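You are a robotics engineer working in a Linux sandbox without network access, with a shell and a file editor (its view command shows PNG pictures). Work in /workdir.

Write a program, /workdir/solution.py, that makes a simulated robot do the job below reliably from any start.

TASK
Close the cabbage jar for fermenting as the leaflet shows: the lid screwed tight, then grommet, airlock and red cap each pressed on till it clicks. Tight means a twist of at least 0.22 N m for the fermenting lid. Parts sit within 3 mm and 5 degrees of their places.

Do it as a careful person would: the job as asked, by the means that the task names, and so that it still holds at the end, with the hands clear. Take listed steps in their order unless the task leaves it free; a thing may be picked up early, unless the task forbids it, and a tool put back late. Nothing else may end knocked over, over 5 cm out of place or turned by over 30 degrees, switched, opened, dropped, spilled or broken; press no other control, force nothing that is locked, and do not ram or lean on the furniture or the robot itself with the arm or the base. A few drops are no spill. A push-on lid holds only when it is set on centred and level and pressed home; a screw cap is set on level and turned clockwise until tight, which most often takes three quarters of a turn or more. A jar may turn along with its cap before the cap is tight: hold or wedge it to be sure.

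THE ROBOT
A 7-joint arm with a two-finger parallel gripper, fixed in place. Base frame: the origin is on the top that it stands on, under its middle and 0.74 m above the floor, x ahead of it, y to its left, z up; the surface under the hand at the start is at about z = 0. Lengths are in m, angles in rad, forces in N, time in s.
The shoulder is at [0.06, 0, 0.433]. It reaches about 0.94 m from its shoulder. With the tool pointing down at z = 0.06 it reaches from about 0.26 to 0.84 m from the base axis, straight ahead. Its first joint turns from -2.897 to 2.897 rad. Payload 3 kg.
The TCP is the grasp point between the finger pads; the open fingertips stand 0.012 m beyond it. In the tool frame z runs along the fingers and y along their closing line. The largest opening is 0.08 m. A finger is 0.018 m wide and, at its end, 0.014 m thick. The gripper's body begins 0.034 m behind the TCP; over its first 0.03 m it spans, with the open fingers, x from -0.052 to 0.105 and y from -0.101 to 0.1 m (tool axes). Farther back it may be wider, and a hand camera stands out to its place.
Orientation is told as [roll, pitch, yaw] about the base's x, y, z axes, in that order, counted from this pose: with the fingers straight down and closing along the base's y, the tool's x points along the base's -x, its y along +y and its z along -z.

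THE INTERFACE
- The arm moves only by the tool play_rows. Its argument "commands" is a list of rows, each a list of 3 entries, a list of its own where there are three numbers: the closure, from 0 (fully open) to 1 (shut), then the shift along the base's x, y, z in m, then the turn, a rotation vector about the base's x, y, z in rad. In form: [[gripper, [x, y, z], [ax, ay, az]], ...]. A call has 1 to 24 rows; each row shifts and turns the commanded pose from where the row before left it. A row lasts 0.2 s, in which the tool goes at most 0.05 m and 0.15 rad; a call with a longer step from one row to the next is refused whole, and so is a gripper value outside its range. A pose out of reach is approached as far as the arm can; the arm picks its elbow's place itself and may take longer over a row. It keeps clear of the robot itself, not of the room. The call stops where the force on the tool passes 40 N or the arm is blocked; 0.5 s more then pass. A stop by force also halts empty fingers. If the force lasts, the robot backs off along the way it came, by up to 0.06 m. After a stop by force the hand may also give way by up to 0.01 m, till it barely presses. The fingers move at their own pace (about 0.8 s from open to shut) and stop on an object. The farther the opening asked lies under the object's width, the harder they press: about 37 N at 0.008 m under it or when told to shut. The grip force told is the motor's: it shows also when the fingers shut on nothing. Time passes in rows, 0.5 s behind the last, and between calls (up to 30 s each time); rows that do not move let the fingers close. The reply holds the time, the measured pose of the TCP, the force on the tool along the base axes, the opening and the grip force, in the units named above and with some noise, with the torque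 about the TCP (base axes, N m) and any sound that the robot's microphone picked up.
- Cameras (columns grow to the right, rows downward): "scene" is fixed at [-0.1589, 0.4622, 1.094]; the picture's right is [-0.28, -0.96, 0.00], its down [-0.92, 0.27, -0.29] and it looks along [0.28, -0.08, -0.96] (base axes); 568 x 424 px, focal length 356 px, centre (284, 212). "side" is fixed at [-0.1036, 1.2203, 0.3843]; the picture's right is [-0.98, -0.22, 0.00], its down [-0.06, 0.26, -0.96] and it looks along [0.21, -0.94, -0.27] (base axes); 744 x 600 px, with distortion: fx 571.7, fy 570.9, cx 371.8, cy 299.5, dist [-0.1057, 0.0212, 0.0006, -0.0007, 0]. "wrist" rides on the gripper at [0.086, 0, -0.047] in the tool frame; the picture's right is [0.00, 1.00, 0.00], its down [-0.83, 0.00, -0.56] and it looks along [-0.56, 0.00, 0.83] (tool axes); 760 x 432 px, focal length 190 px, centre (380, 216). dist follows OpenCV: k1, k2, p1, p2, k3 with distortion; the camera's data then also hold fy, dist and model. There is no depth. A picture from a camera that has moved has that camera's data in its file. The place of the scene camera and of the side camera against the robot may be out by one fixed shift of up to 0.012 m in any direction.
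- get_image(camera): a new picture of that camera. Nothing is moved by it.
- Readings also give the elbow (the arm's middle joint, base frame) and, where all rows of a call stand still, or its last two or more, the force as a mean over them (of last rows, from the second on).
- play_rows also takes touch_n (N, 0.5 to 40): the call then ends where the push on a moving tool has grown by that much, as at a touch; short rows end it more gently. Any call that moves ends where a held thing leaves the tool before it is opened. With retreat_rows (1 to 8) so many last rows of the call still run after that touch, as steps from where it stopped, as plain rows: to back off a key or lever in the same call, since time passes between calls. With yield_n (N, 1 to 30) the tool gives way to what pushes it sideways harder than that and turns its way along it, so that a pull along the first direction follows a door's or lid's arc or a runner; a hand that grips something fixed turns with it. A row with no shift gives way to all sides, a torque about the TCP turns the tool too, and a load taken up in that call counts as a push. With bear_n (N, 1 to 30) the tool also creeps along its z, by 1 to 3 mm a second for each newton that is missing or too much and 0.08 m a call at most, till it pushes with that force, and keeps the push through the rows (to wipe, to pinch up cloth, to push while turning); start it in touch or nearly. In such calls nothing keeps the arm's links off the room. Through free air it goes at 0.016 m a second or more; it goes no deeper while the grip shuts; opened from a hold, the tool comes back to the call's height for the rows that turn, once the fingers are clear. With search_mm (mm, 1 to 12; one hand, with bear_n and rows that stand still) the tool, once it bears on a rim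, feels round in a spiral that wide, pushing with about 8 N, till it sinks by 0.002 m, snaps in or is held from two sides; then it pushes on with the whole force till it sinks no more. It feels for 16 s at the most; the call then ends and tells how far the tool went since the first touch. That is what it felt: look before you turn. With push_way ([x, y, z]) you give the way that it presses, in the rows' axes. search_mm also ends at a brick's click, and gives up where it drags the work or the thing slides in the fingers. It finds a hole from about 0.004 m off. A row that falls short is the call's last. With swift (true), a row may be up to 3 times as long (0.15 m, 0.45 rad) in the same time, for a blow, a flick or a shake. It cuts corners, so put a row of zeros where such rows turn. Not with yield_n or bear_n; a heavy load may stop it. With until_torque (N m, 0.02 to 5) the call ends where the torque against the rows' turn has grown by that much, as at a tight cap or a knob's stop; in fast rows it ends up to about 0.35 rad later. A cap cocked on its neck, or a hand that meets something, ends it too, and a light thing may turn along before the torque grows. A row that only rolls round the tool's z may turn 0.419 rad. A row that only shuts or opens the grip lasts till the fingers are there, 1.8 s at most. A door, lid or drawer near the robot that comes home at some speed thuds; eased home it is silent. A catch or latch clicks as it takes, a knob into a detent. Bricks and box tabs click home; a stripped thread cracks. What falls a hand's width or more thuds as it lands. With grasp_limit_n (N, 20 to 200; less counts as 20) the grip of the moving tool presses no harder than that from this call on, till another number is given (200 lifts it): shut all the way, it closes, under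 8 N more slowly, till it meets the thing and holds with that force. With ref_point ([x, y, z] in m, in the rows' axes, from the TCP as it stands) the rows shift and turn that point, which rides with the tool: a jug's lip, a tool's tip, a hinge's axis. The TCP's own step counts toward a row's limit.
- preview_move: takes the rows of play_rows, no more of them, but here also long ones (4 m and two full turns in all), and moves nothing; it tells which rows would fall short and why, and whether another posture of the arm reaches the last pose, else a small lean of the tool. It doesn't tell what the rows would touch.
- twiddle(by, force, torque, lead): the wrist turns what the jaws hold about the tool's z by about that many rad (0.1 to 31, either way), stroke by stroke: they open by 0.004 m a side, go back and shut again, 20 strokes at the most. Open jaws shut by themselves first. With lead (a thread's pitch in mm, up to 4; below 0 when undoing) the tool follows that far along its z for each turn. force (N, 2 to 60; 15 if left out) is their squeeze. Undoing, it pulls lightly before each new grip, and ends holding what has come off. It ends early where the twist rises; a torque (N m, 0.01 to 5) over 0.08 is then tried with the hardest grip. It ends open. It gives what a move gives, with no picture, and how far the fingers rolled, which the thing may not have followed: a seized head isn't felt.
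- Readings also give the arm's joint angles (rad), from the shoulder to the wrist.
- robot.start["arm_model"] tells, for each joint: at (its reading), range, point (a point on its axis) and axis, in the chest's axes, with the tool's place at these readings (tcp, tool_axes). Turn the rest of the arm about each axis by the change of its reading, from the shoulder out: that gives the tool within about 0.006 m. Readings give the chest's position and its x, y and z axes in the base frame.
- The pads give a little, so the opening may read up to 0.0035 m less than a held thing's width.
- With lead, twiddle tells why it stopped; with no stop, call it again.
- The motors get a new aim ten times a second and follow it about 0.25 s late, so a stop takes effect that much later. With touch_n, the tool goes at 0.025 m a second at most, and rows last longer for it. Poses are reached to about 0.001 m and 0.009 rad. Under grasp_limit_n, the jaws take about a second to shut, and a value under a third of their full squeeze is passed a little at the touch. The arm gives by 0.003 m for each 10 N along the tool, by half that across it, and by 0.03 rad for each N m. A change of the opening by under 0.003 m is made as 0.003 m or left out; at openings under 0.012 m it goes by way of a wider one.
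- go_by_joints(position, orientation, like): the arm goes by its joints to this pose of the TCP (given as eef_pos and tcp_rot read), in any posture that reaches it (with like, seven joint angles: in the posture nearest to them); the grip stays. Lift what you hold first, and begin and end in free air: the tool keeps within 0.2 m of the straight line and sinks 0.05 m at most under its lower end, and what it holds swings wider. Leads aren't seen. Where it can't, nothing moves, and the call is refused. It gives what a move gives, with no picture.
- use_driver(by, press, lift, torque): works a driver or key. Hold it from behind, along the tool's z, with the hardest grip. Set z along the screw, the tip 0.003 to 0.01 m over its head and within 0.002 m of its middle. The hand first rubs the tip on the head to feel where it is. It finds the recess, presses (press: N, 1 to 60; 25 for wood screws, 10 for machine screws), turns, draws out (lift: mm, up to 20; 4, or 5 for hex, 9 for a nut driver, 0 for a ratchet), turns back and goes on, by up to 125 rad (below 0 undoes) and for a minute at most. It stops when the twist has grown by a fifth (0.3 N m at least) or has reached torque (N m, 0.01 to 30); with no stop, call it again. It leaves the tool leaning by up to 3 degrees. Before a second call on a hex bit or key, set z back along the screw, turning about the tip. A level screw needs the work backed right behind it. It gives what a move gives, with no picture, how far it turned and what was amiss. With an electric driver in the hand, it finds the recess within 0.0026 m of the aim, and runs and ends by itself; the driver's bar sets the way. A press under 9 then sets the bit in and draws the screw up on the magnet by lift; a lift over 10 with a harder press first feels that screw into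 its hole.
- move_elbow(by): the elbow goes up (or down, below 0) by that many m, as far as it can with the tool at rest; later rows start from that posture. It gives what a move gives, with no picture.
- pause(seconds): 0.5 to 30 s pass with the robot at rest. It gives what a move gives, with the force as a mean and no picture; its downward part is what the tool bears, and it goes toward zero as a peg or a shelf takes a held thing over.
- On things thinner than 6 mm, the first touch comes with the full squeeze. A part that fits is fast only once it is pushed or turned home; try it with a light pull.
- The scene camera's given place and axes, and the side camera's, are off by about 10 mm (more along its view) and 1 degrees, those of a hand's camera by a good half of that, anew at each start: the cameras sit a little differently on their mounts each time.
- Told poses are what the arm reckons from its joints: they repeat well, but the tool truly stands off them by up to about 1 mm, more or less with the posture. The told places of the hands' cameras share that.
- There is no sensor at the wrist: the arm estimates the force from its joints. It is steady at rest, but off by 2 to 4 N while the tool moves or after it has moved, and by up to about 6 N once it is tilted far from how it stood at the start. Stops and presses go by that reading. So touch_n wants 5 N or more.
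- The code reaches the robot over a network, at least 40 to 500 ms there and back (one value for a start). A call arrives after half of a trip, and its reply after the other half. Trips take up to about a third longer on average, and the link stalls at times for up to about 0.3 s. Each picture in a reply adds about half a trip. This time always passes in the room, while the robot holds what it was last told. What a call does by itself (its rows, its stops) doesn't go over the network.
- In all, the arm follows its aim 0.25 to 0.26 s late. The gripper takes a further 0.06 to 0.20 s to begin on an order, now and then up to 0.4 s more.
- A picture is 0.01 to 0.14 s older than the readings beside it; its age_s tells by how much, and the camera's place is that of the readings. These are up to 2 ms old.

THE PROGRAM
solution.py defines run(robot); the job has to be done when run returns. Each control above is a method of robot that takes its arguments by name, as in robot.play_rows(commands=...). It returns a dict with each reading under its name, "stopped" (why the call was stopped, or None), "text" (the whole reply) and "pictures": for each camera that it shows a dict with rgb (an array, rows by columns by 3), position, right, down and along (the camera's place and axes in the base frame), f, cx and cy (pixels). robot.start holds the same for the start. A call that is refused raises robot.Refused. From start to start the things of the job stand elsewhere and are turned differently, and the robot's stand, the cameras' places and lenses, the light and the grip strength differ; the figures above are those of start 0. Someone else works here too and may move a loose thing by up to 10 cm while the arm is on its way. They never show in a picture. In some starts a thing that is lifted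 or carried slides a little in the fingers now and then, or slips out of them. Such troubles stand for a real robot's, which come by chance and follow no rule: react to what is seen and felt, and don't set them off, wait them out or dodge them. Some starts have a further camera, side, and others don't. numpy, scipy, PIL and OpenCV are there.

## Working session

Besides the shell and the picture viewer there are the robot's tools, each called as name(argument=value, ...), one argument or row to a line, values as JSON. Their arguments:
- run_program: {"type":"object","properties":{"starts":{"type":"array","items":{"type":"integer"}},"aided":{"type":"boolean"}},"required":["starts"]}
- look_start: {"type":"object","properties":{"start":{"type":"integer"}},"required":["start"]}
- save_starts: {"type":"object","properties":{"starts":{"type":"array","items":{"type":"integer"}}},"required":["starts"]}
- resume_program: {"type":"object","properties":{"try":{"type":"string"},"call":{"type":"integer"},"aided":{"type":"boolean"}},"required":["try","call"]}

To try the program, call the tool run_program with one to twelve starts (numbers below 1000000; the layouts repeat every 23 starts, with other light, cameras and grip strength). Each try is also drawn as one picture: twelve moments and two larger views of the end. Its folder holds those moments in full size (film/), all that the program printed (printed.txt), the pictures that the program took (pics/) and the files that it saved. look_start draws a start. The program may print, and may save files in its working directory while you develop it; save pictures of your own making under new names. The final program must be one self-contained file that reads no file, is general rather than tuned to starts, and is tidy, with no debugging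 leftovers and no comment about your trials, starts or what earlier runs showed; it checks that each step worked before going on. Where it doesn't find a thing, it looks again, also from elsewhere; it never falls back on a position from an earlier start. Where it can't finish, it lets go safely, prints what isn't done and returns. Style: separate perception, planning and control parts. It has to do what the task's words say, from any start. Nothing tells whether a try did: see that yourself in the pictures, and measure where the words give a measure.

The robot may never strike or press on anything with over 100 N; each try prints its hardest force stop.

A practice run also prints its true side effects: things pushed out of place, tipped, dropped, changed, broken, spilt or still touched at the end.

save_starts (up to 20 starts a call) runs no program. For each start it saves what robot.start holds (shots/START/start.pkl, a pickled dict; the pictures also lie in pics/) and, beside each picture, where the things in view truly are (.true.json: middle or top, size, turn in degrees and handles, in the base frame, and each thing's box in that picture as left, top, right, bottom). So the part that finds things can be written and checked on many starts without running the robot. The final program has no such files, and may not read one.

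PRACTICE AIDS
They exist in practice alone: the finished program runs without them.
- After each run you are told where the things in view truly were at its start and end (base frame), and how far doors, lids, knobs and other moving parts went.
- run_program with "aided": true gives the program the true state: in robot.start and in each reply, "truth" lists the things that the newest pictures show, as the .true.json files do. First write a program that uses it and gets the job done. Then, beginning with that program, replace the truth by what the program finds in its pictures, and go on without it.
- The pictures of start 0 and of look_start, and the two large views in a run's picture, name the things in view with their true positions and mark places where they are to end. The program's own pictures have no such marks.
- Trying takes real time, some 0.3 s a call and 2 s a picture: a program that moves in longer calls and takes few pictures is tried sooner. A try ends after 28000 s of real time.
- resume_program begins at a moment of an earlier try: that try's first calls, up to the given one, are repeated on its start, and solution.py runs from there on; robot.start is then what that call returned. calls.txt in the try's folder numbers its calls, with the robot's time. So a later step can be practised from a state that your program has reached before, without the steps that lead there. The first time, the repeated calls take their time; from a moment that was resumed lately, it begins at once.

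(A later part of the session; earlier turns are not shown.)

```bash
cd /workdir; ls; ls src dev runs; wc -l src/* dev/*.py; cat src/a_geometry.py src/a_world.py
```

```text
dev
pics
runs
shots
solution.py
src
start0
dev:
base.py
cal0.py
cal1.py
cal2.py
d6.npy
feas.py
hand.py
leaf.png
lib.py
m0.png
m1.png
m2.png
m3.png
mont.py
ph.py
ph2.py
plate.py
prof.py
prof2.py
show.py
summ.py
t_kin.py
truth.py
v.png
v2.png

runs:
002_start1
004_start12
005_start6
006_start20
007_start20
008_start20
009_start20
010_start20
011_start20
012_start7

src:
a_geometry.py
a_world.py
c_kin.py
c_plan.py
c_tasks.py
d_arm.py
   94 src/a_geometry.py
   61 src/a_world.py
  104 src/c_kin.py
  236 src/c_plan.py
   53 src/c_tasks.py
   85 src/d_arm.py
   37 dev/base.py
   38 dev/cal0.py
   27 dev/cal1.py
   19 dev/cal2.py
   23 dev/feas.py
   15 dev/hand.py
   10 dev/lib.py
   12 dev/mont.py
   15 dev/ph.py
   36 dev/ph2.py
   24 dev/plate.py
   32 dev/prof.py
    5 dev/prof2.py
   17 dev/show.py
    8 dev/summ.py
    9 dev/t_kin.py
   11 dev/truth.py
  971 total
"""Closes the cabbage jar as its leaflet shows.

Order of assembly: follower, weight, gasket, lid, grommet, airlock, bell, red cap.
The file has five parts: geometry, perception, planning, control and the job itself.
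Poses are 4 x 4 matrices in the base frame; lengths are in metres.
"""
from dataclasses import dataclass, replace

import cv2
import numpy as np
from scipy.optimize import least_squares
from scipy.spatial.transform import Rotation

# =============================================================================
# Geometry
# =============================================================================

UP = np.array([0.0, 0.0, 1.0])
TOOL_DOWN = np.diag([-1.0, 1.0, -1.0])


def unit(v):
    v = np.asarray(v, float)
    return v / np.maximum(np.linalg.norm(v, axis=-1, keepdims=True), 1e-12)


def rotation(vector):
    return Rotation.from_rotvec(vector).as_matrix()


def rotation_vector(matrix):
    return Rotation.from_matrix(matrix).as_rotvec()


def heading(angle):
    return np.array([np.cos(angle), np.sin(angle), 0.0])


def angle_between(a, b):
    return float(np.arccos(np.clip(unit(a) @ unit(b), -1.0, 1.0)))


def turn_onto(a, b):
    """The smallest rotation that takes direction a to direction b."""
    axis = np.cross(a, b)
    if np.linalg.norm(axis) < 1e-9:
        axis = np.cross(a, [0.3, 0.8, 0.5])
    return rotation(unit(axis) * angle_between(a, b))


def pose(position=(0, 0, 0), axes=None):
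    matrix = np.eye(4)
    matrix[:3, 3] = position
    if axes is not None:
        matrix[:3, :3] = axes
    return matrix


def inverse(matrix):
    return pose(-matrix[:3, :3].T @ matrix[:3, 3], matrix[:3, :3].T)


def transform(matrix, points):
    return np.asarray(points) @ matrix[:3, :3].T + matrix[:3, 3]


def shifted(matrix, shift):
    return pose(matrix[:3, 3] + shift, matrix[:3, :3])


def spun(matrix, angle):
    """A pose turned about its own z axis."""
    return matrix @ pose(axes=rotation(UP * angle))


def pose_gap(a, b):
    """The shift and the turn, in base axes, that lead from pose a to pose b."""
    return b[:3, 3] - a[:3, 3], rotation_vector(b[:3, :3] @ a[:3, :3].T)


def blend(a, b, share):
    shift, turn = pose_gap(a, b)
    return pose(a[:3, 3] + share * shift, rotation(share * turn) @ a[:3, :3])


def tilt_of(matrix):
    return angle_between(matrix[:3, 2], UP)


def circle(radius, height, count):
    angles = np.arange(count) * 2 * np.pi / count
    return np.c_[radius * np.cos(angles), radius * np.sin(angles), np.full(count, height)]


# Round things as stacked tubes (inner radius, outer radius, bottom, top) along their own z.
TUBES = {
    "jar": [(0.059, 0.066, 0, 0.150), (0.059, 0.073, 0.122, 0.131), (0, 0.060, 0, 0.092)],
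    "follower": [(0, 0.0575, 0, 0.006), (0, 0.0078, 0, 0.046)],
    "weight": [(0, 0.045, 0, 0.014), (0, 0.020, 0, 0.028)],
    "gasket": [(0.0645, 0.0725, 0, 0.004)],
    "lid": [(0, 0.070, 0, 0.022), (0, 0.0193, 0, 0.038)],
    "grommet": [(0, 0.008, 0, 0.012), (0, 0.0125, 0.012, 0.018)],
    "airlock": [(0, 0.005, 0, 0.020), (0, 0.018, 0.020, 0.078)],
    "bell": [(0, 0.0105, 0, 0.036)],
    "cap": [(0, 0.021, 0, 0.012)],
}
# Other things as boxes (lower corner, upper corner) in their own axes.
BOXES = {
    "block": [((-0.060, -0.025, 0), (0.060, 0.025, 0.024))],
    "rest": [((-0.085, -0.050, 0), (0.085, 0.050, 0.004)),
             ((-0.045, -0.070, 0), (-0.035, 0.070, 0.016)),
             ((0.035, -0.070, 0), (0.045, 0.070, 0.016))],
}
# The leaflet's face leans back from its foot line (y = front) to its ridge.
LEAFLET = {"half_width": 0.21, "front": -0.0965, "ridge": 0.056, "back": 0.0965, "height": 0.265}
WALL_BEHIND_LEAFLET = 0.18
# The robot's own stand: plate and foot, then pedestal, column and camera pole as (x, y, tube).
STAND_BOXES = [((-0.195, -0.120, 0.07), (0.146, 0.220, 0.10)), ((-0.095, -0.095, 0.10), (0.10, 0.095, 0.19))]
STAND_TUBES = [(0, 0, (0, 0.12, 0, 0.07)), (0.06, 0, (0, 0.075, 0.1, 0.38)), (-0.16, 0.19, (0, 0.045, 0.1, 1.3))]
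SHOULDER_RADIUS = 0.12

ORDER = ["follower", "weight", "gasket", "lid", "grommet", "airlock", "bell", "cap"]
# Height of each part's lower end over the table once it is in its place.
SEAT = {"follower": 0.092, "weight": 0.0975, "gasket": 0.130, "lid": 0.134,
        "grommet": 0.160, "airlock": 0.158, "bell": 0.180, "cap": 0.226}
REST_HEIGHT = 0.016


def length_of(name):
    return max(tube[3] for tube in TUBES[name])


def radius_of(name):
    return max(tube[1] for tube in TUBES[name])


@dataclass
class Thing:
    name: str
    pose: np.ndarray
    doubt: float = 0.0

    @property
    def foot(self):
        return self.pose[:3, 3]

    @property
    def axis(self):
        return self.pose[:3, 2]

    @property
    def middle(self):
        return self.foot + (self.axis * length_of(self.name) / 2 if self.name in TUBES else 0)
```

```bash
cd /workdir; cat src/c_kin.py src/c_plan.py
```

```text
class Kinematics:
    """The arm's chain of joints and a cover of spheres for its links."""

    def __init__(self, start):
        model = start["arm_model"]
        chest = pose(start["chest position"], Rotation.from_matrix(np.array(start["chest axes"]).T).as_matrix())
        self.reference = np.array(model["at"])
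        self.low, self.high = np.array(model["range"]).T
        self.points = transform(chest, model["point"])
        self.axes = unit(np.array(model["axis"]) @ chest[:3, :3].T)
        self.tool = chest @ pose(model["tcp"], Rotation.from_matrix(np.array(model["tool_axes"]).T).as_matrix())
        self.shoulder = self.points[0]
        self.cross = np.array([np.cross(np.eye(3), axis) for axis in self.axes])
        self.cover = self._cover_links()

    def _cover_links(self):
        """Spheres (link, centre, radius) around elbow, forearm and wrist."""
        elbow, wrist, tcp = self.points[3], self.points[4], self.tool[:3, 3]
        across_elbow, forearm, across_wrist, along_tool = self.axes[3:]
        spheres = [(3, elbow + s * across_elbow, 0.065) for s in (-0.05, 0.05)]
        spheres += [(4, wrist - s * forearm, 0.062) for s in (0.22, 0.28, 0.34)]
        spheres += [(4, wrist - s * forearm + 0.08 * across_wrist, 0.048) for s in (0, 0.05, 0.10, 0.15)]
        spheres += [(5, wrist + s * across_wrist, 0.055) for s in (0, 0.04)]
        spheres += [(5, tcp - s * along_tool, 0.052) for s in (0.17, 0.21, 0.25)]
        links, centres, radii = zip(*spheres)
        return np.array(links), np.array(centres), np.array(radii)

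    def links(self, joints):
        """For each row of joint angles, how each link has moved from the reference posture."""
        change = np.atleast_2d(joints) - self.reference
        sine, versine = np.sin(change)[..., None, None], 1 - np.cos(change)[..., None, None]
        steps = np.tile(np.eye(4), change.shape + (1, 1))
        steps[..., :3, :3] += sine * self.cross + versine * (self.cross @ self.cross)
        steps[..., :3, 3] = self.points - np.einsum("njab,jb->nja", steps[..., :3, :3], self.points)
        for joint in range(1, 7):
            steps[:, joint] = steps[:, joint - 1] @ steps[:, joint]
        return steps

    def forward(self, joints):
        return self.links(joints)[:, 6] @ self.tool

    def link_spheres(self, joints):
        index, centres, radii = self.cover
        moved = self.links(joints)[:, index]
        return np.einsum("nsab,sb->nsa", moved[..., :3, :3], centres) + moved[..., :3, 3], radii

    def solve(self, goals, seeds, rounds=40, settle=0.0, upright=True):
        """Joint angles for many tool poses at once, and how far each one misses (m).

        With settle, the arm's spare freedom keeps it off its limits and, if upright, its elbow up.
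        """
        goals = np.reshape(goals, (-1, 4, 4))
        low, high = self.low + 0.03, self.high - 0.03
        joints = np.clip(np.broadcast_to(seeds, (len(goals), 7)), low, high)
        for round_ in range(rounds + 1):
            links = self.links(joints)
            tools = links[:, 6] @ self.tool
            turn = rotation_vector(goals[:, :3, :3] @ tools[:, :3, :3].transpose(0, 2, 1))
            error = np.c_[goals[:, :3, 3] - tools[:, :3, 3], 0.25 * turn]
            miss = np.linalg.norm(error, axis=1)
            if round_ == rounds or (not settle and miss.max() < 1e-5):
                return joints, miss
            axes = np.einsum("njab,jb->nja", links[..., :3, :3], self.axes)
            points = np.einsum("njab,jb->nja", links[..., :3, :3], self.points) + links[..., :3, 3]
            jacobian = np.concatenate([np.cross(axes, tools[:, None, :3, 3] - points), 0.25 * axes], 2)
            wish = np.zeros_like(joints)
            if settle and round_ < rounds - 6:
                if upright:
                    wish[:, 2] = -joints[:, 2]
                    wish[:, 4] = -0.2 * joints[:, 4]
                wish += 3 * (np.maximum(low + 0.25 - joints, 0) - np.maximum(joints - high + 0.25, 0))
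                wish *= settle
            step = self._step(jacobian, error, wish, miss)
            free = ~(((joints <= low) & (step < 0)) | ((joints >= high) & (step > 0)))
            if not free.all():
                step = self._step(jacobian * free[..., None], error, wish * free, miss)
            step *= np.minimum(1, 0.4 / np.maximum(np.abs(step).max(1, keepdims=True), 1e-9))
            joints = np.clip(joints + step, low, high)

    @staticmethod
    def _step(jacobian, error, wish, miss):
        damping = (1e-5 + 0.03 * miss)[:, None, None] * np.eye(6)
        rest = error - np.einsum("nje,nj->ne", jacobian, wish)
        weights = np.linalg.solve(jacobian.transpose(0, 2, 1) @ jacobian + damping, rest[..., None])
        return wish + (jacobian @ weights)[..., 0]

    def natural(self, goals):
        """Elbow-up joint angles for many tool poses, and how far each one misses."""
        goals = np.reshape(goals, (-1, 4, 4))
        wrists = goals[:, :3, 3] - 0.2 * goals[:, :3, 2] - self.shoulder
        seeds = np.tile([0.0, 0.3, 0.0, 2.1, 0.0, 0.74, 0.0], (len(goals), 1))
        seeds[:, 0] = np.arctan2(wrists[:, 1], wrists[:, 0])
        seeded = self.forward(seeds)
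        for seed, start, goal in zip(seeds, seeded, goals):
            left = (turn_onto(start[:3, 2], goal[:3, 2]) @ start[:3, :3]).T @ goal[:3, :3]
            middle = (self.low[6] + self.high[6]) / 2
            seed[6] = middle + (np.arctan2(left[1, 0], left[0, 0]) - middle + np.pi) % (2 * np.pi) - np.pi
        return self.solve(goals, seeds, settle=0.3)

    def slack(self, joints):
        """How far the joint nearest to a limit is from it."""
        return np.minimum(joints - self.low, self.high - joints).min(-1)


def tube_distance(points, tube):
    inner, outer, bottom, top = tube
    radius = np.hypot(points[..., 0], points[..., 1])
    across = np.maximum(radius - outer, inner - radius) if inner else radius - outer
    along = np.maximum(points[..., 2] - top, bottom - points[..., 2])
    return np.hypot(np.maximum(across, 0), np.maximum(along, 0)) + np.minimum(np.maximum(across, along), 0)


def box_distance(points, box):
    beyond = np.maximum(box[0] - points, points - box[1])
    return np.linalg.norm(np.maximum(beyond, 0), axis=-1) + np.minimum(beyond.max(-1), 0)


def leaflet_distance(points):
    """Distance to the standing leaflet and to the wall behind it."""
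    half, front, height = LEAFLET["half_width"], LEAFLET["front"], LEAFLET["height"]
    outward = unit([0, -height, LEAFLET["ridge"] - front])
    face = (points - [0, front, 0]) @ outward
    bulk = box_distance(points, ((-half, front, -1), (half, LEAFLET["back"], height)))
    wall = box_distance(points, ((-3, WALL_BEHIND_LEAFLET, -1), (3, 1, 0.42)))
    return np.minimum(np.maximum(face, bulk), wall)


def thing_distance(points, thing):
    local = transform(inverse(thing.pose), points)
    if thing.name in TUBES:
        distances = [tube_distance(local, tube) for tube in TUBES[thing.name]]
    elif thing.name in BOXES:
        distances = [box_distance(local, box) for box in BOXES[thing.name]]
    else:
        distances = [leaflet_distance(local)]
    return np.min(distances, axis=0) - thing.doubt


def stand_distance(points):
    distances = [box_distance(points, box) for box in STAND_BOXES]
    distances += [tube_distance(points - [x, y, 0], tube) for x, y, tube in STAND_TUBES]
    return np.min(distances, axis=0)


def hand_spheres():
    """Rows of x, y, z, radius that cover the gripper's body, the camera and the flange."""
    spheres = [(x, y, -0.044, 0.010) for x in (-0.011, 0.011) for y in np.linspace(-0.093, 0.093, 13)]
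    spheres += [(0, y, -0.070, 0.030) for y in np.linspace(-0.074, 0.074, 7)]
    spheres += [(x, y, -0.092, 0.018) for x in (-0.015, 0.015) for y in np.linspace(-0.087, 0.087, 7)]
    spheres += [(-0.042, y, z, 0.013) for y in (-0.011, 0.011) for z in (-0.054, -0.077)]
    spheres += [(0.092, 0, -0.057, 0.020), (0.068, 0, -0.073, 0.012), (0.047, 0, -0.085, 0.012)]
    spheres += [(0, y, -0.122, 0.026) for y in (-0.076, 0.076)] + [(0, 0, -0.125, 0.048)]
    return np.array(spheres)


def finger_spheres(opening):
    spheres = [(x, 0.007, z, 0.007) for x in (-0.003, 0.003) for z in (0.005, -0.005)]
    spheres += [(0, 0.014, -0.017, 0.012), (0, 0.017, -0.028, 0.012)]
    spheres += [(x, y, 0.011, 0.001) for x in (-0.008, 0.008) for y in (0.001, 0.013)]
    return np.array([(x, side * (y + opening / 2), z, r) for x, y, z, r in spheres for side in (-1, 1)])


def part_spheres(name):
    """Small spheres along the rims of a round part, in its own axes."""
    spheres = []
    for _, outer, bottom, top in TUBES[name]:
        size = min(0.004, (top - bottom) / 2)
        for height in np.linspace(bottom + size, top - size, 1 + int((top - bottom) / 0.012)):
            ring = circle(outer - size, height, int(np.clip(outer / 0.003, 4, 24)))
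            spheres.append(np.c_[ring, np.full(len(ring), size)])
    return np.vstack(spheres)


@dataclass
class Hand:
    """What the tool sweeps through the room: its opening and what it holds, in tool axes."""
    opening: float
    held: Thing = None


@dataclass
class Move:
    """A tool pose to work at, entered in a straight line from one that lies `back` from it."""
    tool: np.ndarray
    back: np.ndarray
    cost: float = 0.0
    width: float = 0.0
    joints: np.ndarray = None
    entry_joints: np.ndarray = None
    room: float = 0.0

    @property
    def entry(self):
        return shifted(self.tool, self.back)


class Planner:
    """Finds postures and paths that keep clear of the things on the table and of the stand."""

    TRANSIT_ROOM = 0.025
    SWUNG_POSTURES = [(-0.7, 0.9, 0.9), (0.7, -0.9, -0.9), (0.3, -0.3, 1.8), (-0.3, 0.3, -1.8),
                      (0.0, 0.0, 2.6), (0.0, 0.0, -2.6)]

    def __init__(self, kinematics, things):
        self.arm = kinematics
        self.things = things
        self.body = hand_spheres()
        self.random = np.random.default_rng(0)

    def _distance(self, points, skip=()):
        nearest = stand_distance(points)
        for name, thing in self.things.items():
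            if name not in skip:
                nearest = np.minimum(nearest, thing_distance(points, thing))
        return nearest

    def _sweep(self, tools, spheres, skip=(), table_weight=1.0):
        centres = np.einsum("nab,sb->nsa", tools[:, :3, :3], spheres[:, :3]) + tools[:, None, :3, 3]
        shoulder = np.linalg.norm(centres - self.arm.shoulder, axis=-1) - SHOULDER_RADIUS
        around = np.minimum(self._distance(centres, skip), shoulder) - spheres[:, 3]
        return np.minimum(around, table_weight * (centres[..., 2] - spheres[:, 3])).min(1)

    def tool_room(self, tools, hand, touching=()):
        """Free room around the hand. At work, fingers and load may come near what is in `touching`."""
        tools = np.reshape(tools, (-1, 4, 4))
        fingers = finger_spheres(hand.opening)
        rooms = [self._sweep(tools, self.body, table_weight=1.5),
                 self._sweep(tools, fingers, touching, 4.0) * (2 if touching else 1)]
        if hand.held is not None:
            load = part_spheres(hand.held.name)
            load[:, :3] = transform(hand.held.pose, load[:, :3])
            rooms.append(self._sweep(tools + pose(UP * 0.02 * bool(touching)) - np.eye(4), load, touching))
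        return np.min(rooms, axis=0)

    def link_room(self, joints):
        centres, radii = self.arm.link_spheres(joints)
        return (np.minimum(self._distance(centres), centres[..., 2]) - radii).min(1)

    def room(self, joints, hand, touching=()):
        return np.minimum(self.tool_room(self.arm.forward(joints), hand, touching), self.link_room(joints))

    def rank(self, moves, hand, touching=(), least_room=0.003, swing=True):
        """The moves that the arm can make, the best first, each with its posture."""
        if not moves:
            return []
        tools, backs = np.array([m.tool for m in moves]), np.array([pose(m.back) - np.eye(4) for m in moves])
        rooms = np.min([self.tool_room(tools + s * backs, hand, touching) for s in (0, 0.5, 1)], axis=0)
        index = np.flatnonzero(rooms >= least_room)
        promise = np.array([moves[i].cost for i in index]) + self._tightness(rooms[index])
        index = index[np.argsort(promise)[:400]]
        if not len(index):
            return []
        natural, miss = self.arm.natural(tools[index])
        ranked = self._ranked(moves, index, natural, miss, rooms, least_room)
        if swing and (not ranked or ranked[0].cost > 1.0):
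            seeds = np.repeat(natural, len(self.SWUNG_POSTURES), axis=0)
            swings = np.tile(self.SWUNG_POSTURES, (len(index), 1))
            seeds[:, [0, 2, 4]] += swings
            seeds[:, 6] -= swings[:, 2]
            seeds[:, 3] = np.minimum(seeds[:, 3], 2.7)
            index = np.repeat(index, len(self.SWUNG_POSTURES))
            joints, miss = self.arm.solve(tools[index], seeds, settle=0.1, upright=False)
            ranked += self._ranked(moves, index, joints, miss, rooms, least_room)
        return sorted(ranked, key=lambda move: move.cost)

    @staticmethod
    def _tightness(room):
        return 3 * np.maximum(1 - room / 0.018, 0) ** 2

    def _ranked(self, moves, index, joints, miss, rooms, least_room):
        index, joints = index[miss < 3e-4], joints[miss < 3e-4]
        if not len(index):
            return []
        entries, miss = self.arm.solve([moves[i].entry for i in index], joints, rounds=15)
        room = np.minimum(rooms[index], np.minimum(self.link_room(joints), self.link_room(entries)) - 0.005)
        slack = np.minimum(self.arm.slack(joints), self.arm.slack(entries))
        stretch = np.maximum(1.0 - np.minimum(joints[:, 3], entries[:, 3]), 0)
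        cost = (self._tightness(room) + np.maximum(1 - slack / 0.25, 0) ** 2 * 2 + 3 * stretch
                + 0.3 * np.abs(joints[:, 2]) + 0.15 * np.abs(joints[:, 4]))
        good = (miss < 3e-4) & (room >= least_room) & (slack > 0.045) & (np.abs(entries - joints).max(1) < 0.7)
        ranked = [replace(moves[i], cost=moves[i].cost + c, joints=q, entry_joints=e, room=r)
                  for i, c, q, e, r in zip(index[good], cost[good], joints[good], entries[good], room[good])]
        return sorted(ranked, key=lambda move: move.cost)

    def route(self, start, goal, hand):
        """Postures between which the arm can move joint by joint, or None."""
        ends = np.array([start, goal])
        end_room = self.room(ends, hand)
        end_room = np.minimum(0.7 * end_room, end_room - 0.001)

        def clear(a, b):
            steps = np.linspace(a, b, 2 + int(np.abs(b - a).max() / 0.025))
            away = np.linalg.norm(steps[:, None] - ends, axis=2)
            wanted = np.minimum(self.TRANSIT_ROOM, (end_room + 0.04 * away).min(1))
            return all((self.room(steps[i::4], hand) >= wanted[i::4]).all() for i in range(min(4, len(steps))))

        if clear(start, goal):
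            return [goal]
        tools = self.arm.forward(ends)
        for height in np.arange(0.08, 0.45, 0.04):
            raised = [shifted(tool, UP * max(height - tool[2, 3], 0)) for tool in tools]
            path = [start, *self.arm.solve(raised, ends)[0], goal]
            if all(clear(a, b) for a, b in zip(path, path[1:])):
                return self._shortened(path, clear)
        path = self._explore(start, goal, clear)
        return self._shortened(path, clear) if path else None

    def _explore(self, start, goal, clear):
        """Grows a tree of clear postures from each end until the two meet."""
        trees = [[(start, None)], [(goal, None)]]
        for round_ in range(400):
            grown, other = trees[round_ % 2], trees[1 - round_ % 2]
            aim = start + self.random.uniform() * (goal - start) + self.random.normal(0, 0.5, 7) - [0, 0.3, 0, 0.3, 0, 0, 0]
            aim = np.clip(aim, self.arm.low + 0.1, self.arm.high - 0.1)
            near = min(grown, key=lambda node: np.linalg.norm(node[0] - aim))
            step = near[0] + (aim - near[0]) * min(1, 0.5 / np.linalg.norm(aim - near[0]))
            if not clear(near[0], step):
                continue
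            grown.append((step, near))
            across = min(other, key=lambda node: np.linalg.norm(node[0] - step))
            if clear(step, across[0]):
                halves = []
                for node in (grown[-1], across):
                    halves.append([])
                    while node:
                        halves[-1].append(node[0])
                        node = node[1]
                path = halves[0][::-1] + halves[1]
                return path[::-1] if round_ % 2 else path
        return None

    @staticmethod
    def _shortened(path, clear):
        short, at = [], 0
        while at < len(path) - 1:
            at = next(i for i in range(len(path) - 1, at, -1) if i == at + 1 or clear(path[at], path[i]))
            short.append(path[at])
        return short
```

```bash
cd /workdir; cat src/c_tasks.py src/d_arm.py; cat dev/ph2.py dev/truth.py dev/lib.py
```

```text
# How an upright part is gripped: width across, height of the TCP over its lower end, spare opening.
GRIP = {"follower": (0.0155, 0.037, 0.022), "weight": (0.040, 0.029, 0.020), "gasket": (0.008, 0.007, 0.016),
        "lid": (0.038, 0.037, 0.022), "grommet": (0.025, 0.021, 0.018), "airlock": (0.036, 0.068, 0.020),
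        "bell": (0.021, 0.038, 0.018), "cap": (0.042, 0.015, 0.018)}
GASKET_MIDLINE = 0.0685


def leaning_tool(position, azimuth, lean=0.0, roll=0.0):
    """The tool pointing down, its camera behind it when facing the azimuth.

    With lean the fingertips swing forward about the closing line; with roll they swing sideways.
    """
    axes = rotation(UP * azimuth) @ rotation([roll, 0, 0]) @ rotation([0, -lean, 0]) @ TOOL_DOWN
    return pose(position, axes)


def fingertip_rise(lean):
    """How much higher than a straight TCP a leaning one must be for its fingertips to stay as high."""
    return 0.012 * (np.cos(lean) - 1) + 0.009 * abs(np.sin(lean))


def grips_from_above(thing, leans, bearing, back=0.035):
    """Ways to take an upright part by its sides, or the gasket by its wall."""
    moves = []
    for azimuth in bearing + np.radians(np.arange(-180, 180, 10)):
        for lean in leans:
            position = thing.foot + thing.axis * (GRIP[thing.name][1] + fingertip_rise(lean))
            sides = (-1, 1) if thing.name == "gasket" else (0,)
            for side in sides:
                tool = leaning_tool(position + side * GASKET_MIDLINE * heading(azimuth + np.pi / 2), azimuth, lean)
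                cost = 2 * abs(lean) + 0.1 * (1 - np.cos(azimuth - bearing))
                moves.append(Move(tool, -back * tool[:3, 2], cost))
    return moves


def grips_across(thing, along, leans, rolls=(0.0,)):
    """Ways to take a part that lies on its side; a positive lean points the fingers toward its foot."""
    moves = []
    direction = np.arctan2(thing.axis[1], thing.axis[0])
    for lean in leans:
        for roll in rolls:
            for facing in (1, -1):
                position = thing.foot + thing.axis * along
                tool = leaning_tool(position, direction + (np.pi if facing > 0 else 0), facing * lean, roll)
                moves.append(Move(tool, -0.04 * tool[:3, 2], 3 * abs(roll)))
    return moves


def settings(held, target, back):
    """Tool poses that put a held part at a target pose, turned any way about the target's axis."""
    return [Move(spun(target, angle) @ inverse(held.pose), back) for angle in np.radians(np.arange(0, 360, 10))]


# =============================================================================
# Control
# =============================================================================

class Setback(Exception):
    """A step did not go as planned; the job looks again and retries it."""


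class Arm:
    """Moves the robot and keeps its newest readings."""

    FULL_OPENING = 0.08

    def __init__(self, robot):
        self.robot = robot
        self.reply = robot.start
        self.closure = 1 - robot.start["gripper_width"] / self.FULL_OPENING
        self.clicks = 0

    @property
    def tool(self):
        return pose(self.reply["eef_pos"], Rotation.from_euler("xyz", self.reply["tcp_rot"]).as_matrix() @ TOOL_DOWN)

    @property
    def joints(self):
        return np.array(self.reply["joint angles"])

    @property
    def opening(self):
        return self.reply["gripper_width"]

    def _note(self, reply):
        self.reply = reply
        self.clicks += "click" in reply["text"]
        return reply["stopped"]

    def play(self, steps, **options):
        """Plays (shift, turn) steps and tells why they were stopped, if they were."""
        rows = [[float(np.clip(self.closure, 0, 1)), list(map(float, shift)), list(map(float, turn))]
                for shift, turn in steps]
        for first in range(0, len(rows), 24):
            if self._note(self.robot.play_rows(commands=rows[first:first + 24], **options)):
                break
        return self.reply["stopped"]

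    def hold(self, rows=1, **options):
        return self.play([(np.zeros(3), np.zeros(3))] * rows, **options)

    def line(self, goal, step=0.01, **options):
        shift, turn = pose_gap(self.tool, goal)
        count = int(max(1, np.ceil(np.linalg.norm(shift) / step), np.ceil(np.linalg.norm(turn) / 0.08)))
        return self.play([(shift / count, turn / count)] * count, **options)

    def settle(self, goal, within=0.0004):
        """Small corrections until the tool stands at the goal."""
        for _ in range(4):
            shift, turn = pose_gap(self.tool, goal)
            if np.linalg.norm(shift) < within and np.linalg.norm(turn) < 0.008:
                return
            if self.line(goal, step=0.006):
                raise Setback("the hand met something")

    def swing(self, joints, tool):
        """Goes joint by joint to a posture, in which the tool stands at the given pose."""
        angles = Rotation.from_matrix(tool[:3, :3] @ TOOL_DOWN).as_euler("xyz")
        try:
            reply = self.robot.go_by_joints(position=tool[:3, 3].tolist(), orientation=angles.tolist(),
                                            like=np.asarray(joints).tolist())
        except self.robot.Refused as refusal:
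            raise Setback(f"the arm refused a posture ({refusal})")
        if self._note(reply):
            raise Setback(f"the arm was stopped on its way ({reply['stopped']})")

    def open_to(self, width):
        self.closure = 1 - min(width, self.FULL_OPENING) / self.FULL_OPENING
        self.hold()

    def shut(self):
        self.closure = 1.0
        self.hold()

    def picture(self, camera):
        return self.robot.get_image(camera=camera)["pictures"][camera]


import pickle
class J:
    def __init__(s,robot):
        s.r=robot; s.a=Arm(robot); s.K=Kinematics(robot.start); s.W={}; s.P=Planner(s.K,s.W); s.held=None; s.raw={}; s.k=0
        s.see('scene')
    def see(s,cam='wrist',name=None):
        o=s.r.get_image(camera=cam); 
        for t in o['truth']: s.raw[NAMES.get(t['name'])]=t
        s.W.update(true_things(o['truth']))
        if s.held: s.W.pop(s.held.name,None)
        if name: pickle.dump(dict(pic=o['pictures'][cam],last={k:v for k,v in s.a.reply.items() if k!='pictures'},truth=dict(s.raw),held=s.held and s.held.pose),open(f'{name}.pkl','wb'))
    def tr(s,*ns):
        for n in ns: t=s.raw[n]; print('   truth',n,t['centre'],t['yaw'],t['tilt'],t['foot_top_z'])
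    def st(s,tag=''):
        o=s.a.reply; std=('stopped','text','clock','eef_pos','tcp_rot','contact_force','wrist_torque','gripper_width','finger_force','joint angles','elbow','chest position','chest axes','truth','pictures','stops so far',"joints allow a turn about the tool's z of",'arm_model')
        print(tag,'t',o['clock'],o['eef_pos'],'F',o['contact_force'],'w',o['gripper_width'],(o['stopped'] or '')[11:50],{k:v for k,v in o.items() if k not in std and not k.startswith('stopped')})
    def travel(s,m):
        path=s.P.route(s.a.joints,m.entry_joints,Hand(s.a.opening,s.held))
        for q in path:
            q0=s.a.joints; n=int(np.ceil(np.abs(q-q0).max()/1.0))
            for i in range(1,n+1):
                qq=q0+(q-q0)*i/n; s.a.swing(qq,s.K.forward(qq)[0])
        print('  travel',len(path),np.round(s.a.joints-m.entry_joints,2),'cost %.1f room %.3f'%(m.cost,m.room))
        s.a.settle(m.entry,0.001)
    def take(s,n,moves=None):
        t=s.W[n]; hand=Hand(GRIP[n][0]+GRIP[n][2]); b=np.arctan2(t.foot[1],t.foot[0]-.06)
        m=s.P.rank(moves or grips_from_above(t,[0],b),hand,(n,))[0]
        s.a.open_to(hand.opening); s.travel(m); s.see(name=n+'_pre')
        s.a.line(m.tool,step=0.004,touch_n=8); s.st(n+' down'); s.a.settle(m.tool); s.see(name=n+'_at')
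        s.a.shut(); s.st('shut'); s.held=Thing(n,inverse(s.a.tool)@t.pose); del s.W[n]
        s.a.line(shifted(s.a.tool,UP*0.025)); s.see(name=n+'_held'); s.tr(n); print('   expect',np.round(Thing(n,s.a.tool@s.held.pose).middle,4))
    def hover(s,n,z,touching,back=0.03):
        c=s.W['jar'].foot; m=s.P.rank(settings(s.held,pose([c[0],c[1],z]),UP*back),Hand(s.a.opening,s.held),touching)[0]
        s.travel(m); s.see(name=n+'_hover'); s.tr(n); return m
    def release(s,n,spare=0.012,up=0.04):
        s.a.open_to(s.a.opening+spare); s.held=None; s.a.line(shifted(s.a.tool,-s.a.tool[:3,2]*up)); s.see(name=n+'_done'); s.tr(n)
NAMES={'cabbage jar':'jar','cabbage follower':'follower','stoneware weight':'weight','jar gasket':'gasket','airlock bell':'bell','fermenting lid':'lid','lid grommet':'grommet','airlock body':'airlock','airlock cap':'cap','sauerkraut leaflet':'leaflet','airlock block':'block','gasket rest':'rest'}
def true_things(L):
    out={}
    for t in L:
        if t['name'] not in NAMES: continue
        n=NAMES[t['name']]; y=np.radians(t['yaw']); c=np.array(t['centre'])
        R=rotation(UP*y)
        if t['tilt']>60 and n=='airlock': R=R@rotation([0,np.pi/2,0])
        out[n]=Thing(n,pose(c-R[:,2]*t['size'][2]/2,R)); out[n].tilt=t['tilt']
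    if 'gasket' in out and 'rest' not in out: out['rest']=Thing('rest',shifted(out['gasket'].pose,[0,0,-0.016]))
    return out
import pickle,time,json,glob,sys
for f in sorted(glob.glob('/workdir/src/*.py')): exec(compile(open(f).read(),f,'exec'))
exec(open('/workdir/dev/truth.py').read())
def load(s): return pickle.load(open(f'/workdir/shots/{s}/start.pkl','rb'))
def truths(s):
    T={}
    for k in (s%23,s):
      for f in glob.glob(f'/workdir/shots/{k}/pics/*.true.json'):
        for t in json.load(open(f))['things']: T[t['name']]=t
    return true_things(T.values())
```

```bash
cd /workdir; tail -60 solution.py; cat runs/012_start7/printed.txt; cat runs/012_start7/calls.txt | tail; cat dev/feas.py; cat dev/show.py
```

```text
def true_things(L):
    out={}
    for t in L:
        if t['name'] not in NAMES: continue
        n=NAMES[t['name']]; y=np.radians(t['yaw']); c=np.array(t['centre'])
        R=rotation(UP*y)
        if t['tilt']>60 and n=='airlock': R=R@rotation([0,np.pi/2,0])
        out[n]=Thing(n,pose(c-R[:,2]*t['size'][2]/2,R)); out[n].tilt=t['tilt']
    if 'gasket' in out and 'rest' not in out: out['rest']=Thing('rest',shifted(out['gasket'].pose,[0,0,-0.016]))
    return out
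import pickle
class J:
    def __init__(s,robot):
        s.r=robot; s.a=Arm(robot); s.K=Kinematics(robot.start); s.W={}; s.P=Planner(s.K,s.W); s.held=None; s.raw={}; s.k=0
        s.see('scene')
    def see(s,cam='wrist',name=None):
        o=s.r.get_image(camera=cam); 
        for t in o['truth']: s.raw[NAMES.get(t['name'])]=t
        s.W.update(true_things(o['truth']))
        if s.held: s.W.pop(s.held.name,None)
        if name: pickle.dump(dict(pic=o['pictures'][cam],last={k:v for k,v in s.a.reply.items() if k!='pictures'},truth=dict(s.raw),held=s.held and s.held.pose),open(f'{name}.pkl','wb'))
    def tr(s,*ns):
        for n in ns: t=s.raw[n]; print('   truth',n,t['centre'],t['yaw'],t['tilt'],t['foot_top_z'])
    def st(s,tag=''):
        o=s.a.reply; std=('stopped','text','clock','eef_pos','tcp_rot','contact_force','wrist_torque','gripper_width','finger_force','joint angles','elbow','chest position','chest axes','truth','pictures','stops so far',"joints allow a turn about the tool's z of",'arm_model')
        print(tag,'t',o['clock'],o['eef_pos'],'F',o['contact_force'],'w',o['gripper_width'],(o['stopped'] or '')[11:50],{k:v for k,v in o.items() if k not in std and not k.startswith('stopped')})
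    def travel(s,m):
        path=s.P.route(s.a.joints,m.entry_joints,Hand(s.a.opening,s.held))
        for q in path:
            q0=s.a.joints; n=int(np.ceil(np.abs(q-q0).max()/1.0))
            for i in range(1,n+1):
                qq=q0+(q-q0)*i/n; s.a.swing(qq,s.K.forward(qq)[0])
        print('  travel',len(path),np.round(s.a.joints-m.entry_joints,2),'cost %.1f room %.3f'%(m.cost,m.room))
        s.a.settle(m.entry,0.001)
    def take(s,n,moves=None):
        t=s.W[n]; hand=Hand(GRIP[n][0]+GRIP[n][2]); b=np.arctan2(t.foot[1],t.foot[0]-.06)
        m=s.P.rank(moves or grips_from_above(t,[0],b),hand,(n,))[0]
        s.a.open_to(hand.opening); s.travel(m); s.see(name=n+'_pre')
        s.a.line(m.tool,step=0.004,touch_n=8); s.st(n+' down'); s.a.settle(m.tool); s.see(name=n+'_at')
        s.a.shut(); s.st('shut'); s.held=Thing(n,inverse(s.a.tool)@t.pose); del s.W[n]
        s.a.line(shifted(s.a.tool,UP*0.025)); s.see(name=n+'_held'); s.tr(n); print('   expect',np.round(Thing(n,s.a.tool@s.held.pose).middle,4))
    def hover(s,n,z,touching,back=0.03):
        c=s.W['jar'].foot; m=s.P.rank(settings(s.held,pose([c[0],c[1],z]),UP*back),Hand(s.a.opening,s.held),touching)[0]
        s.travel(m); s.see(name=n+'_hover'); s.tr(n); return m
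    def release(s,n,spare=0.012,up=0.04):
        s.a.open_to(s.a.opening+spare); s.held=None; s.a.line(shifted(s.a.tool,-s.a.tool[:3,2]*up)); s.see(name=n+'_done'); s.tr(n)
def run(robot):
    j=J(robot); a=j.a
    for n,dz in [('follower',0),('weight',0),('gasket',0.022),('lid',0.006)]:
        j.take(n); m=j.hover(n,SEAT[n]+dz,('jar','follower','weight','gasket'),0.07 if dz==0 else 0.03)
        a.line(shifted(m.tool,UP*0.008),step=0.005,touch_n=8); j.st('in'); a.line(shifted(m.tool,-UP*0.003),step=0.001,touch_n=6); j.st('touch'); j.see(name=n+'_set'); j.tr(n)
        if n!='lid': j.release(n)
    for k in range(5):
        a.open_to(0.05); turn=min(4,int((a.joints[6]+3.3)/(np.pi/6)/2))*2*np.pi/6
        a.line(shifted(a.tool,UP*0.003)); a.line(spun(a.tool,-turn/2),step=1); a.line(spun(a.tool,-turn/2)); a.line(shifted(a.tool,-UP*0.012),step=0.001,touch_n=6); a.shut(); j.st('regrip')
        r=a.play([([0,0,0],[0,0,-0.08])]*int(turn/0.08),bear_n=25,until_torque=0.6); j.st('turn'); j.see(); j.tr('lid','jar')
        if r: break
    j.release('lid')
    j.take('grommet')
    m=j.hover('grommet',0.172,('lid',),0.01)
Traceback (most recent call last):
  File "solution.py", line 615, in swing
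    reply = self.robot.go_by_joints(position=tool[:3, 3].tolist(), orientation=angles.tolist(),
Refused: it found no way there; nothing moved

During handling of the above exception, another exception occurred:

Traceback (most recent call last):
  File "solution.py", line 684, in run
    j.take(n); m=j.hover(n,SEAT[n]+dz,('jar','follower','weight','gasket'),0.07 if dz==0 else 0.03)
    ~~~~~~^^^
  File "solution.py", line 672, in take
    s.a.open_to(hand.opening); s.travel(m); s.see(name=n+'_pre')
                               ~~~~~~~~^^^
  File "solution.py", line 666, in travel
    qq=q0+(q-q0)*i/n; s.a.swing(qq,s.K.forward(qq)[0])
                      ~~~~~~~~~^^^^^^^^^^^^^^^^^^^^^^^
  File "solution.py", line 618, in swing
    raise Setback(f"the arm refused a posture ({refusal})")
<run_path>.Setback: the arm refused a posture (it found no way there; nothing moved)
1 0.2 s get_image
2 1.7 s play_rows
3 4.0 s go_by_joints
4 6.2 s go_by_joints
from lib import *
for s in range(23):
    K=Kinematics(load(s)); W=truths(s); P=Planner(K,W); out=[]; t0=time.time()
    J=W['jar'].foot
    for n in ORDER:
        t=W[n]; hand=Hand(GRIP[n][0]+GRIP[n][2]); b=np.arctan2(t.foot[1],t.foot[0]-.06)
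        if abs(t.axis[2])>.9:
            r=P.rank(grips_from_above(t,[0],b),hand,(n,)); tag=''
            if not r or r[0].cost>2.5:
                r2=P.rank(grips_from_above(t,np.radians([-40,-30,-20,-10,10,20,30,40]),b),hand,(n,))
                tag=('*%.1f'%r[0].cost if r else '')+('L%d'%round(np.degrees(angle_between(r2[0].tool[:3,2],-UP))) if r2 else 'NONE'); r=r2
            if tag or r[0].cost>1: out.append(f'{n}:{tag}'+(f'({r[0].cost:.1f},{r[0].room*1000:.0f})' if r else ''))
        else:
            o=''
            for lean in (-40,-20,0,15,30,45):
                r=P.rank(grips_across(t,0.058,[np.radians(lean)],np.radians([-20,-10,0,10,20])),hand,(n,))
                if r:
                    held=Thing(n,inverse(r[0].tool)@t.pose); del W[n]
                    p=P.rank(settings(held,pose(J+UP*SEAT[n]),UP*0.035),Hand(0.036,held),('grommet','lid','jar')); W[n]=t
                    o+=f' {lean}:{r[0].cost:.1f}/'+(f'{p[0].cost:.1f}' if p else '-')
            out.append('air['+o+']')
        W[n]=Thing(n,pose(J+UP*SEAT[n]))
    print(s,' '.join(out),f'{time.time()-t0:.0f}s')
import sys,pickle,numpy as np,cv2
def show(files,out='dev/v.png',crop=None,scale=1,cols=2):
    ims=[]
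    for f in files:
        im=pickle.load(open(f,'rb'))['pic']['rgb'][:,:,::-1] if f.endswith('pkl') else cv2.imread(f)
        if crop: im=im[crop[1]:crop[3],crop[0]:crop[2]]
        im=cv2.resize(im,None,fx=scale,fy=scale,interpolation=cv2.INTER_CUBIC if scale>=1 else cv2.INTER_AREA)
        cv2.putText(im,f.split('/')[-1][:-4],(3,14),0,0.5,(0,255,255),1)
        ims.append(im)
    H=max(i.shape[0] for i in ims); W=max(i.shape[1] for i in ims)
    ims=[cv2.copyMakeBorder(i,0,H-i.shape[0],0,W-i.shape[1],cv2.BORDER_CONSTANT) for i in ims]
    while len(ims)%cols: ims.append(np.zeros_like(ims[0]))
    cv2.imwrite(out,np.vstack([np.hstack(ims[i:i+cols]) for i in range(0,len(ims),cols)]))
if __name__=='__main__':
    import argparse
    p=argparse.ArgumentParser(); p.add_argument('f',nargs='+'); p.add_argument('-c',default=None); p.add_argument('-s',type=float,default=1); p.add_argument('-n',type=int,default=2); p.add_argument('-o',default='dev/v.png')
    a=p.parse_args(); show(a.f,a.o,[int(x) for x in a.c.split(',')] if a.c else None,a.s,a.n)
```

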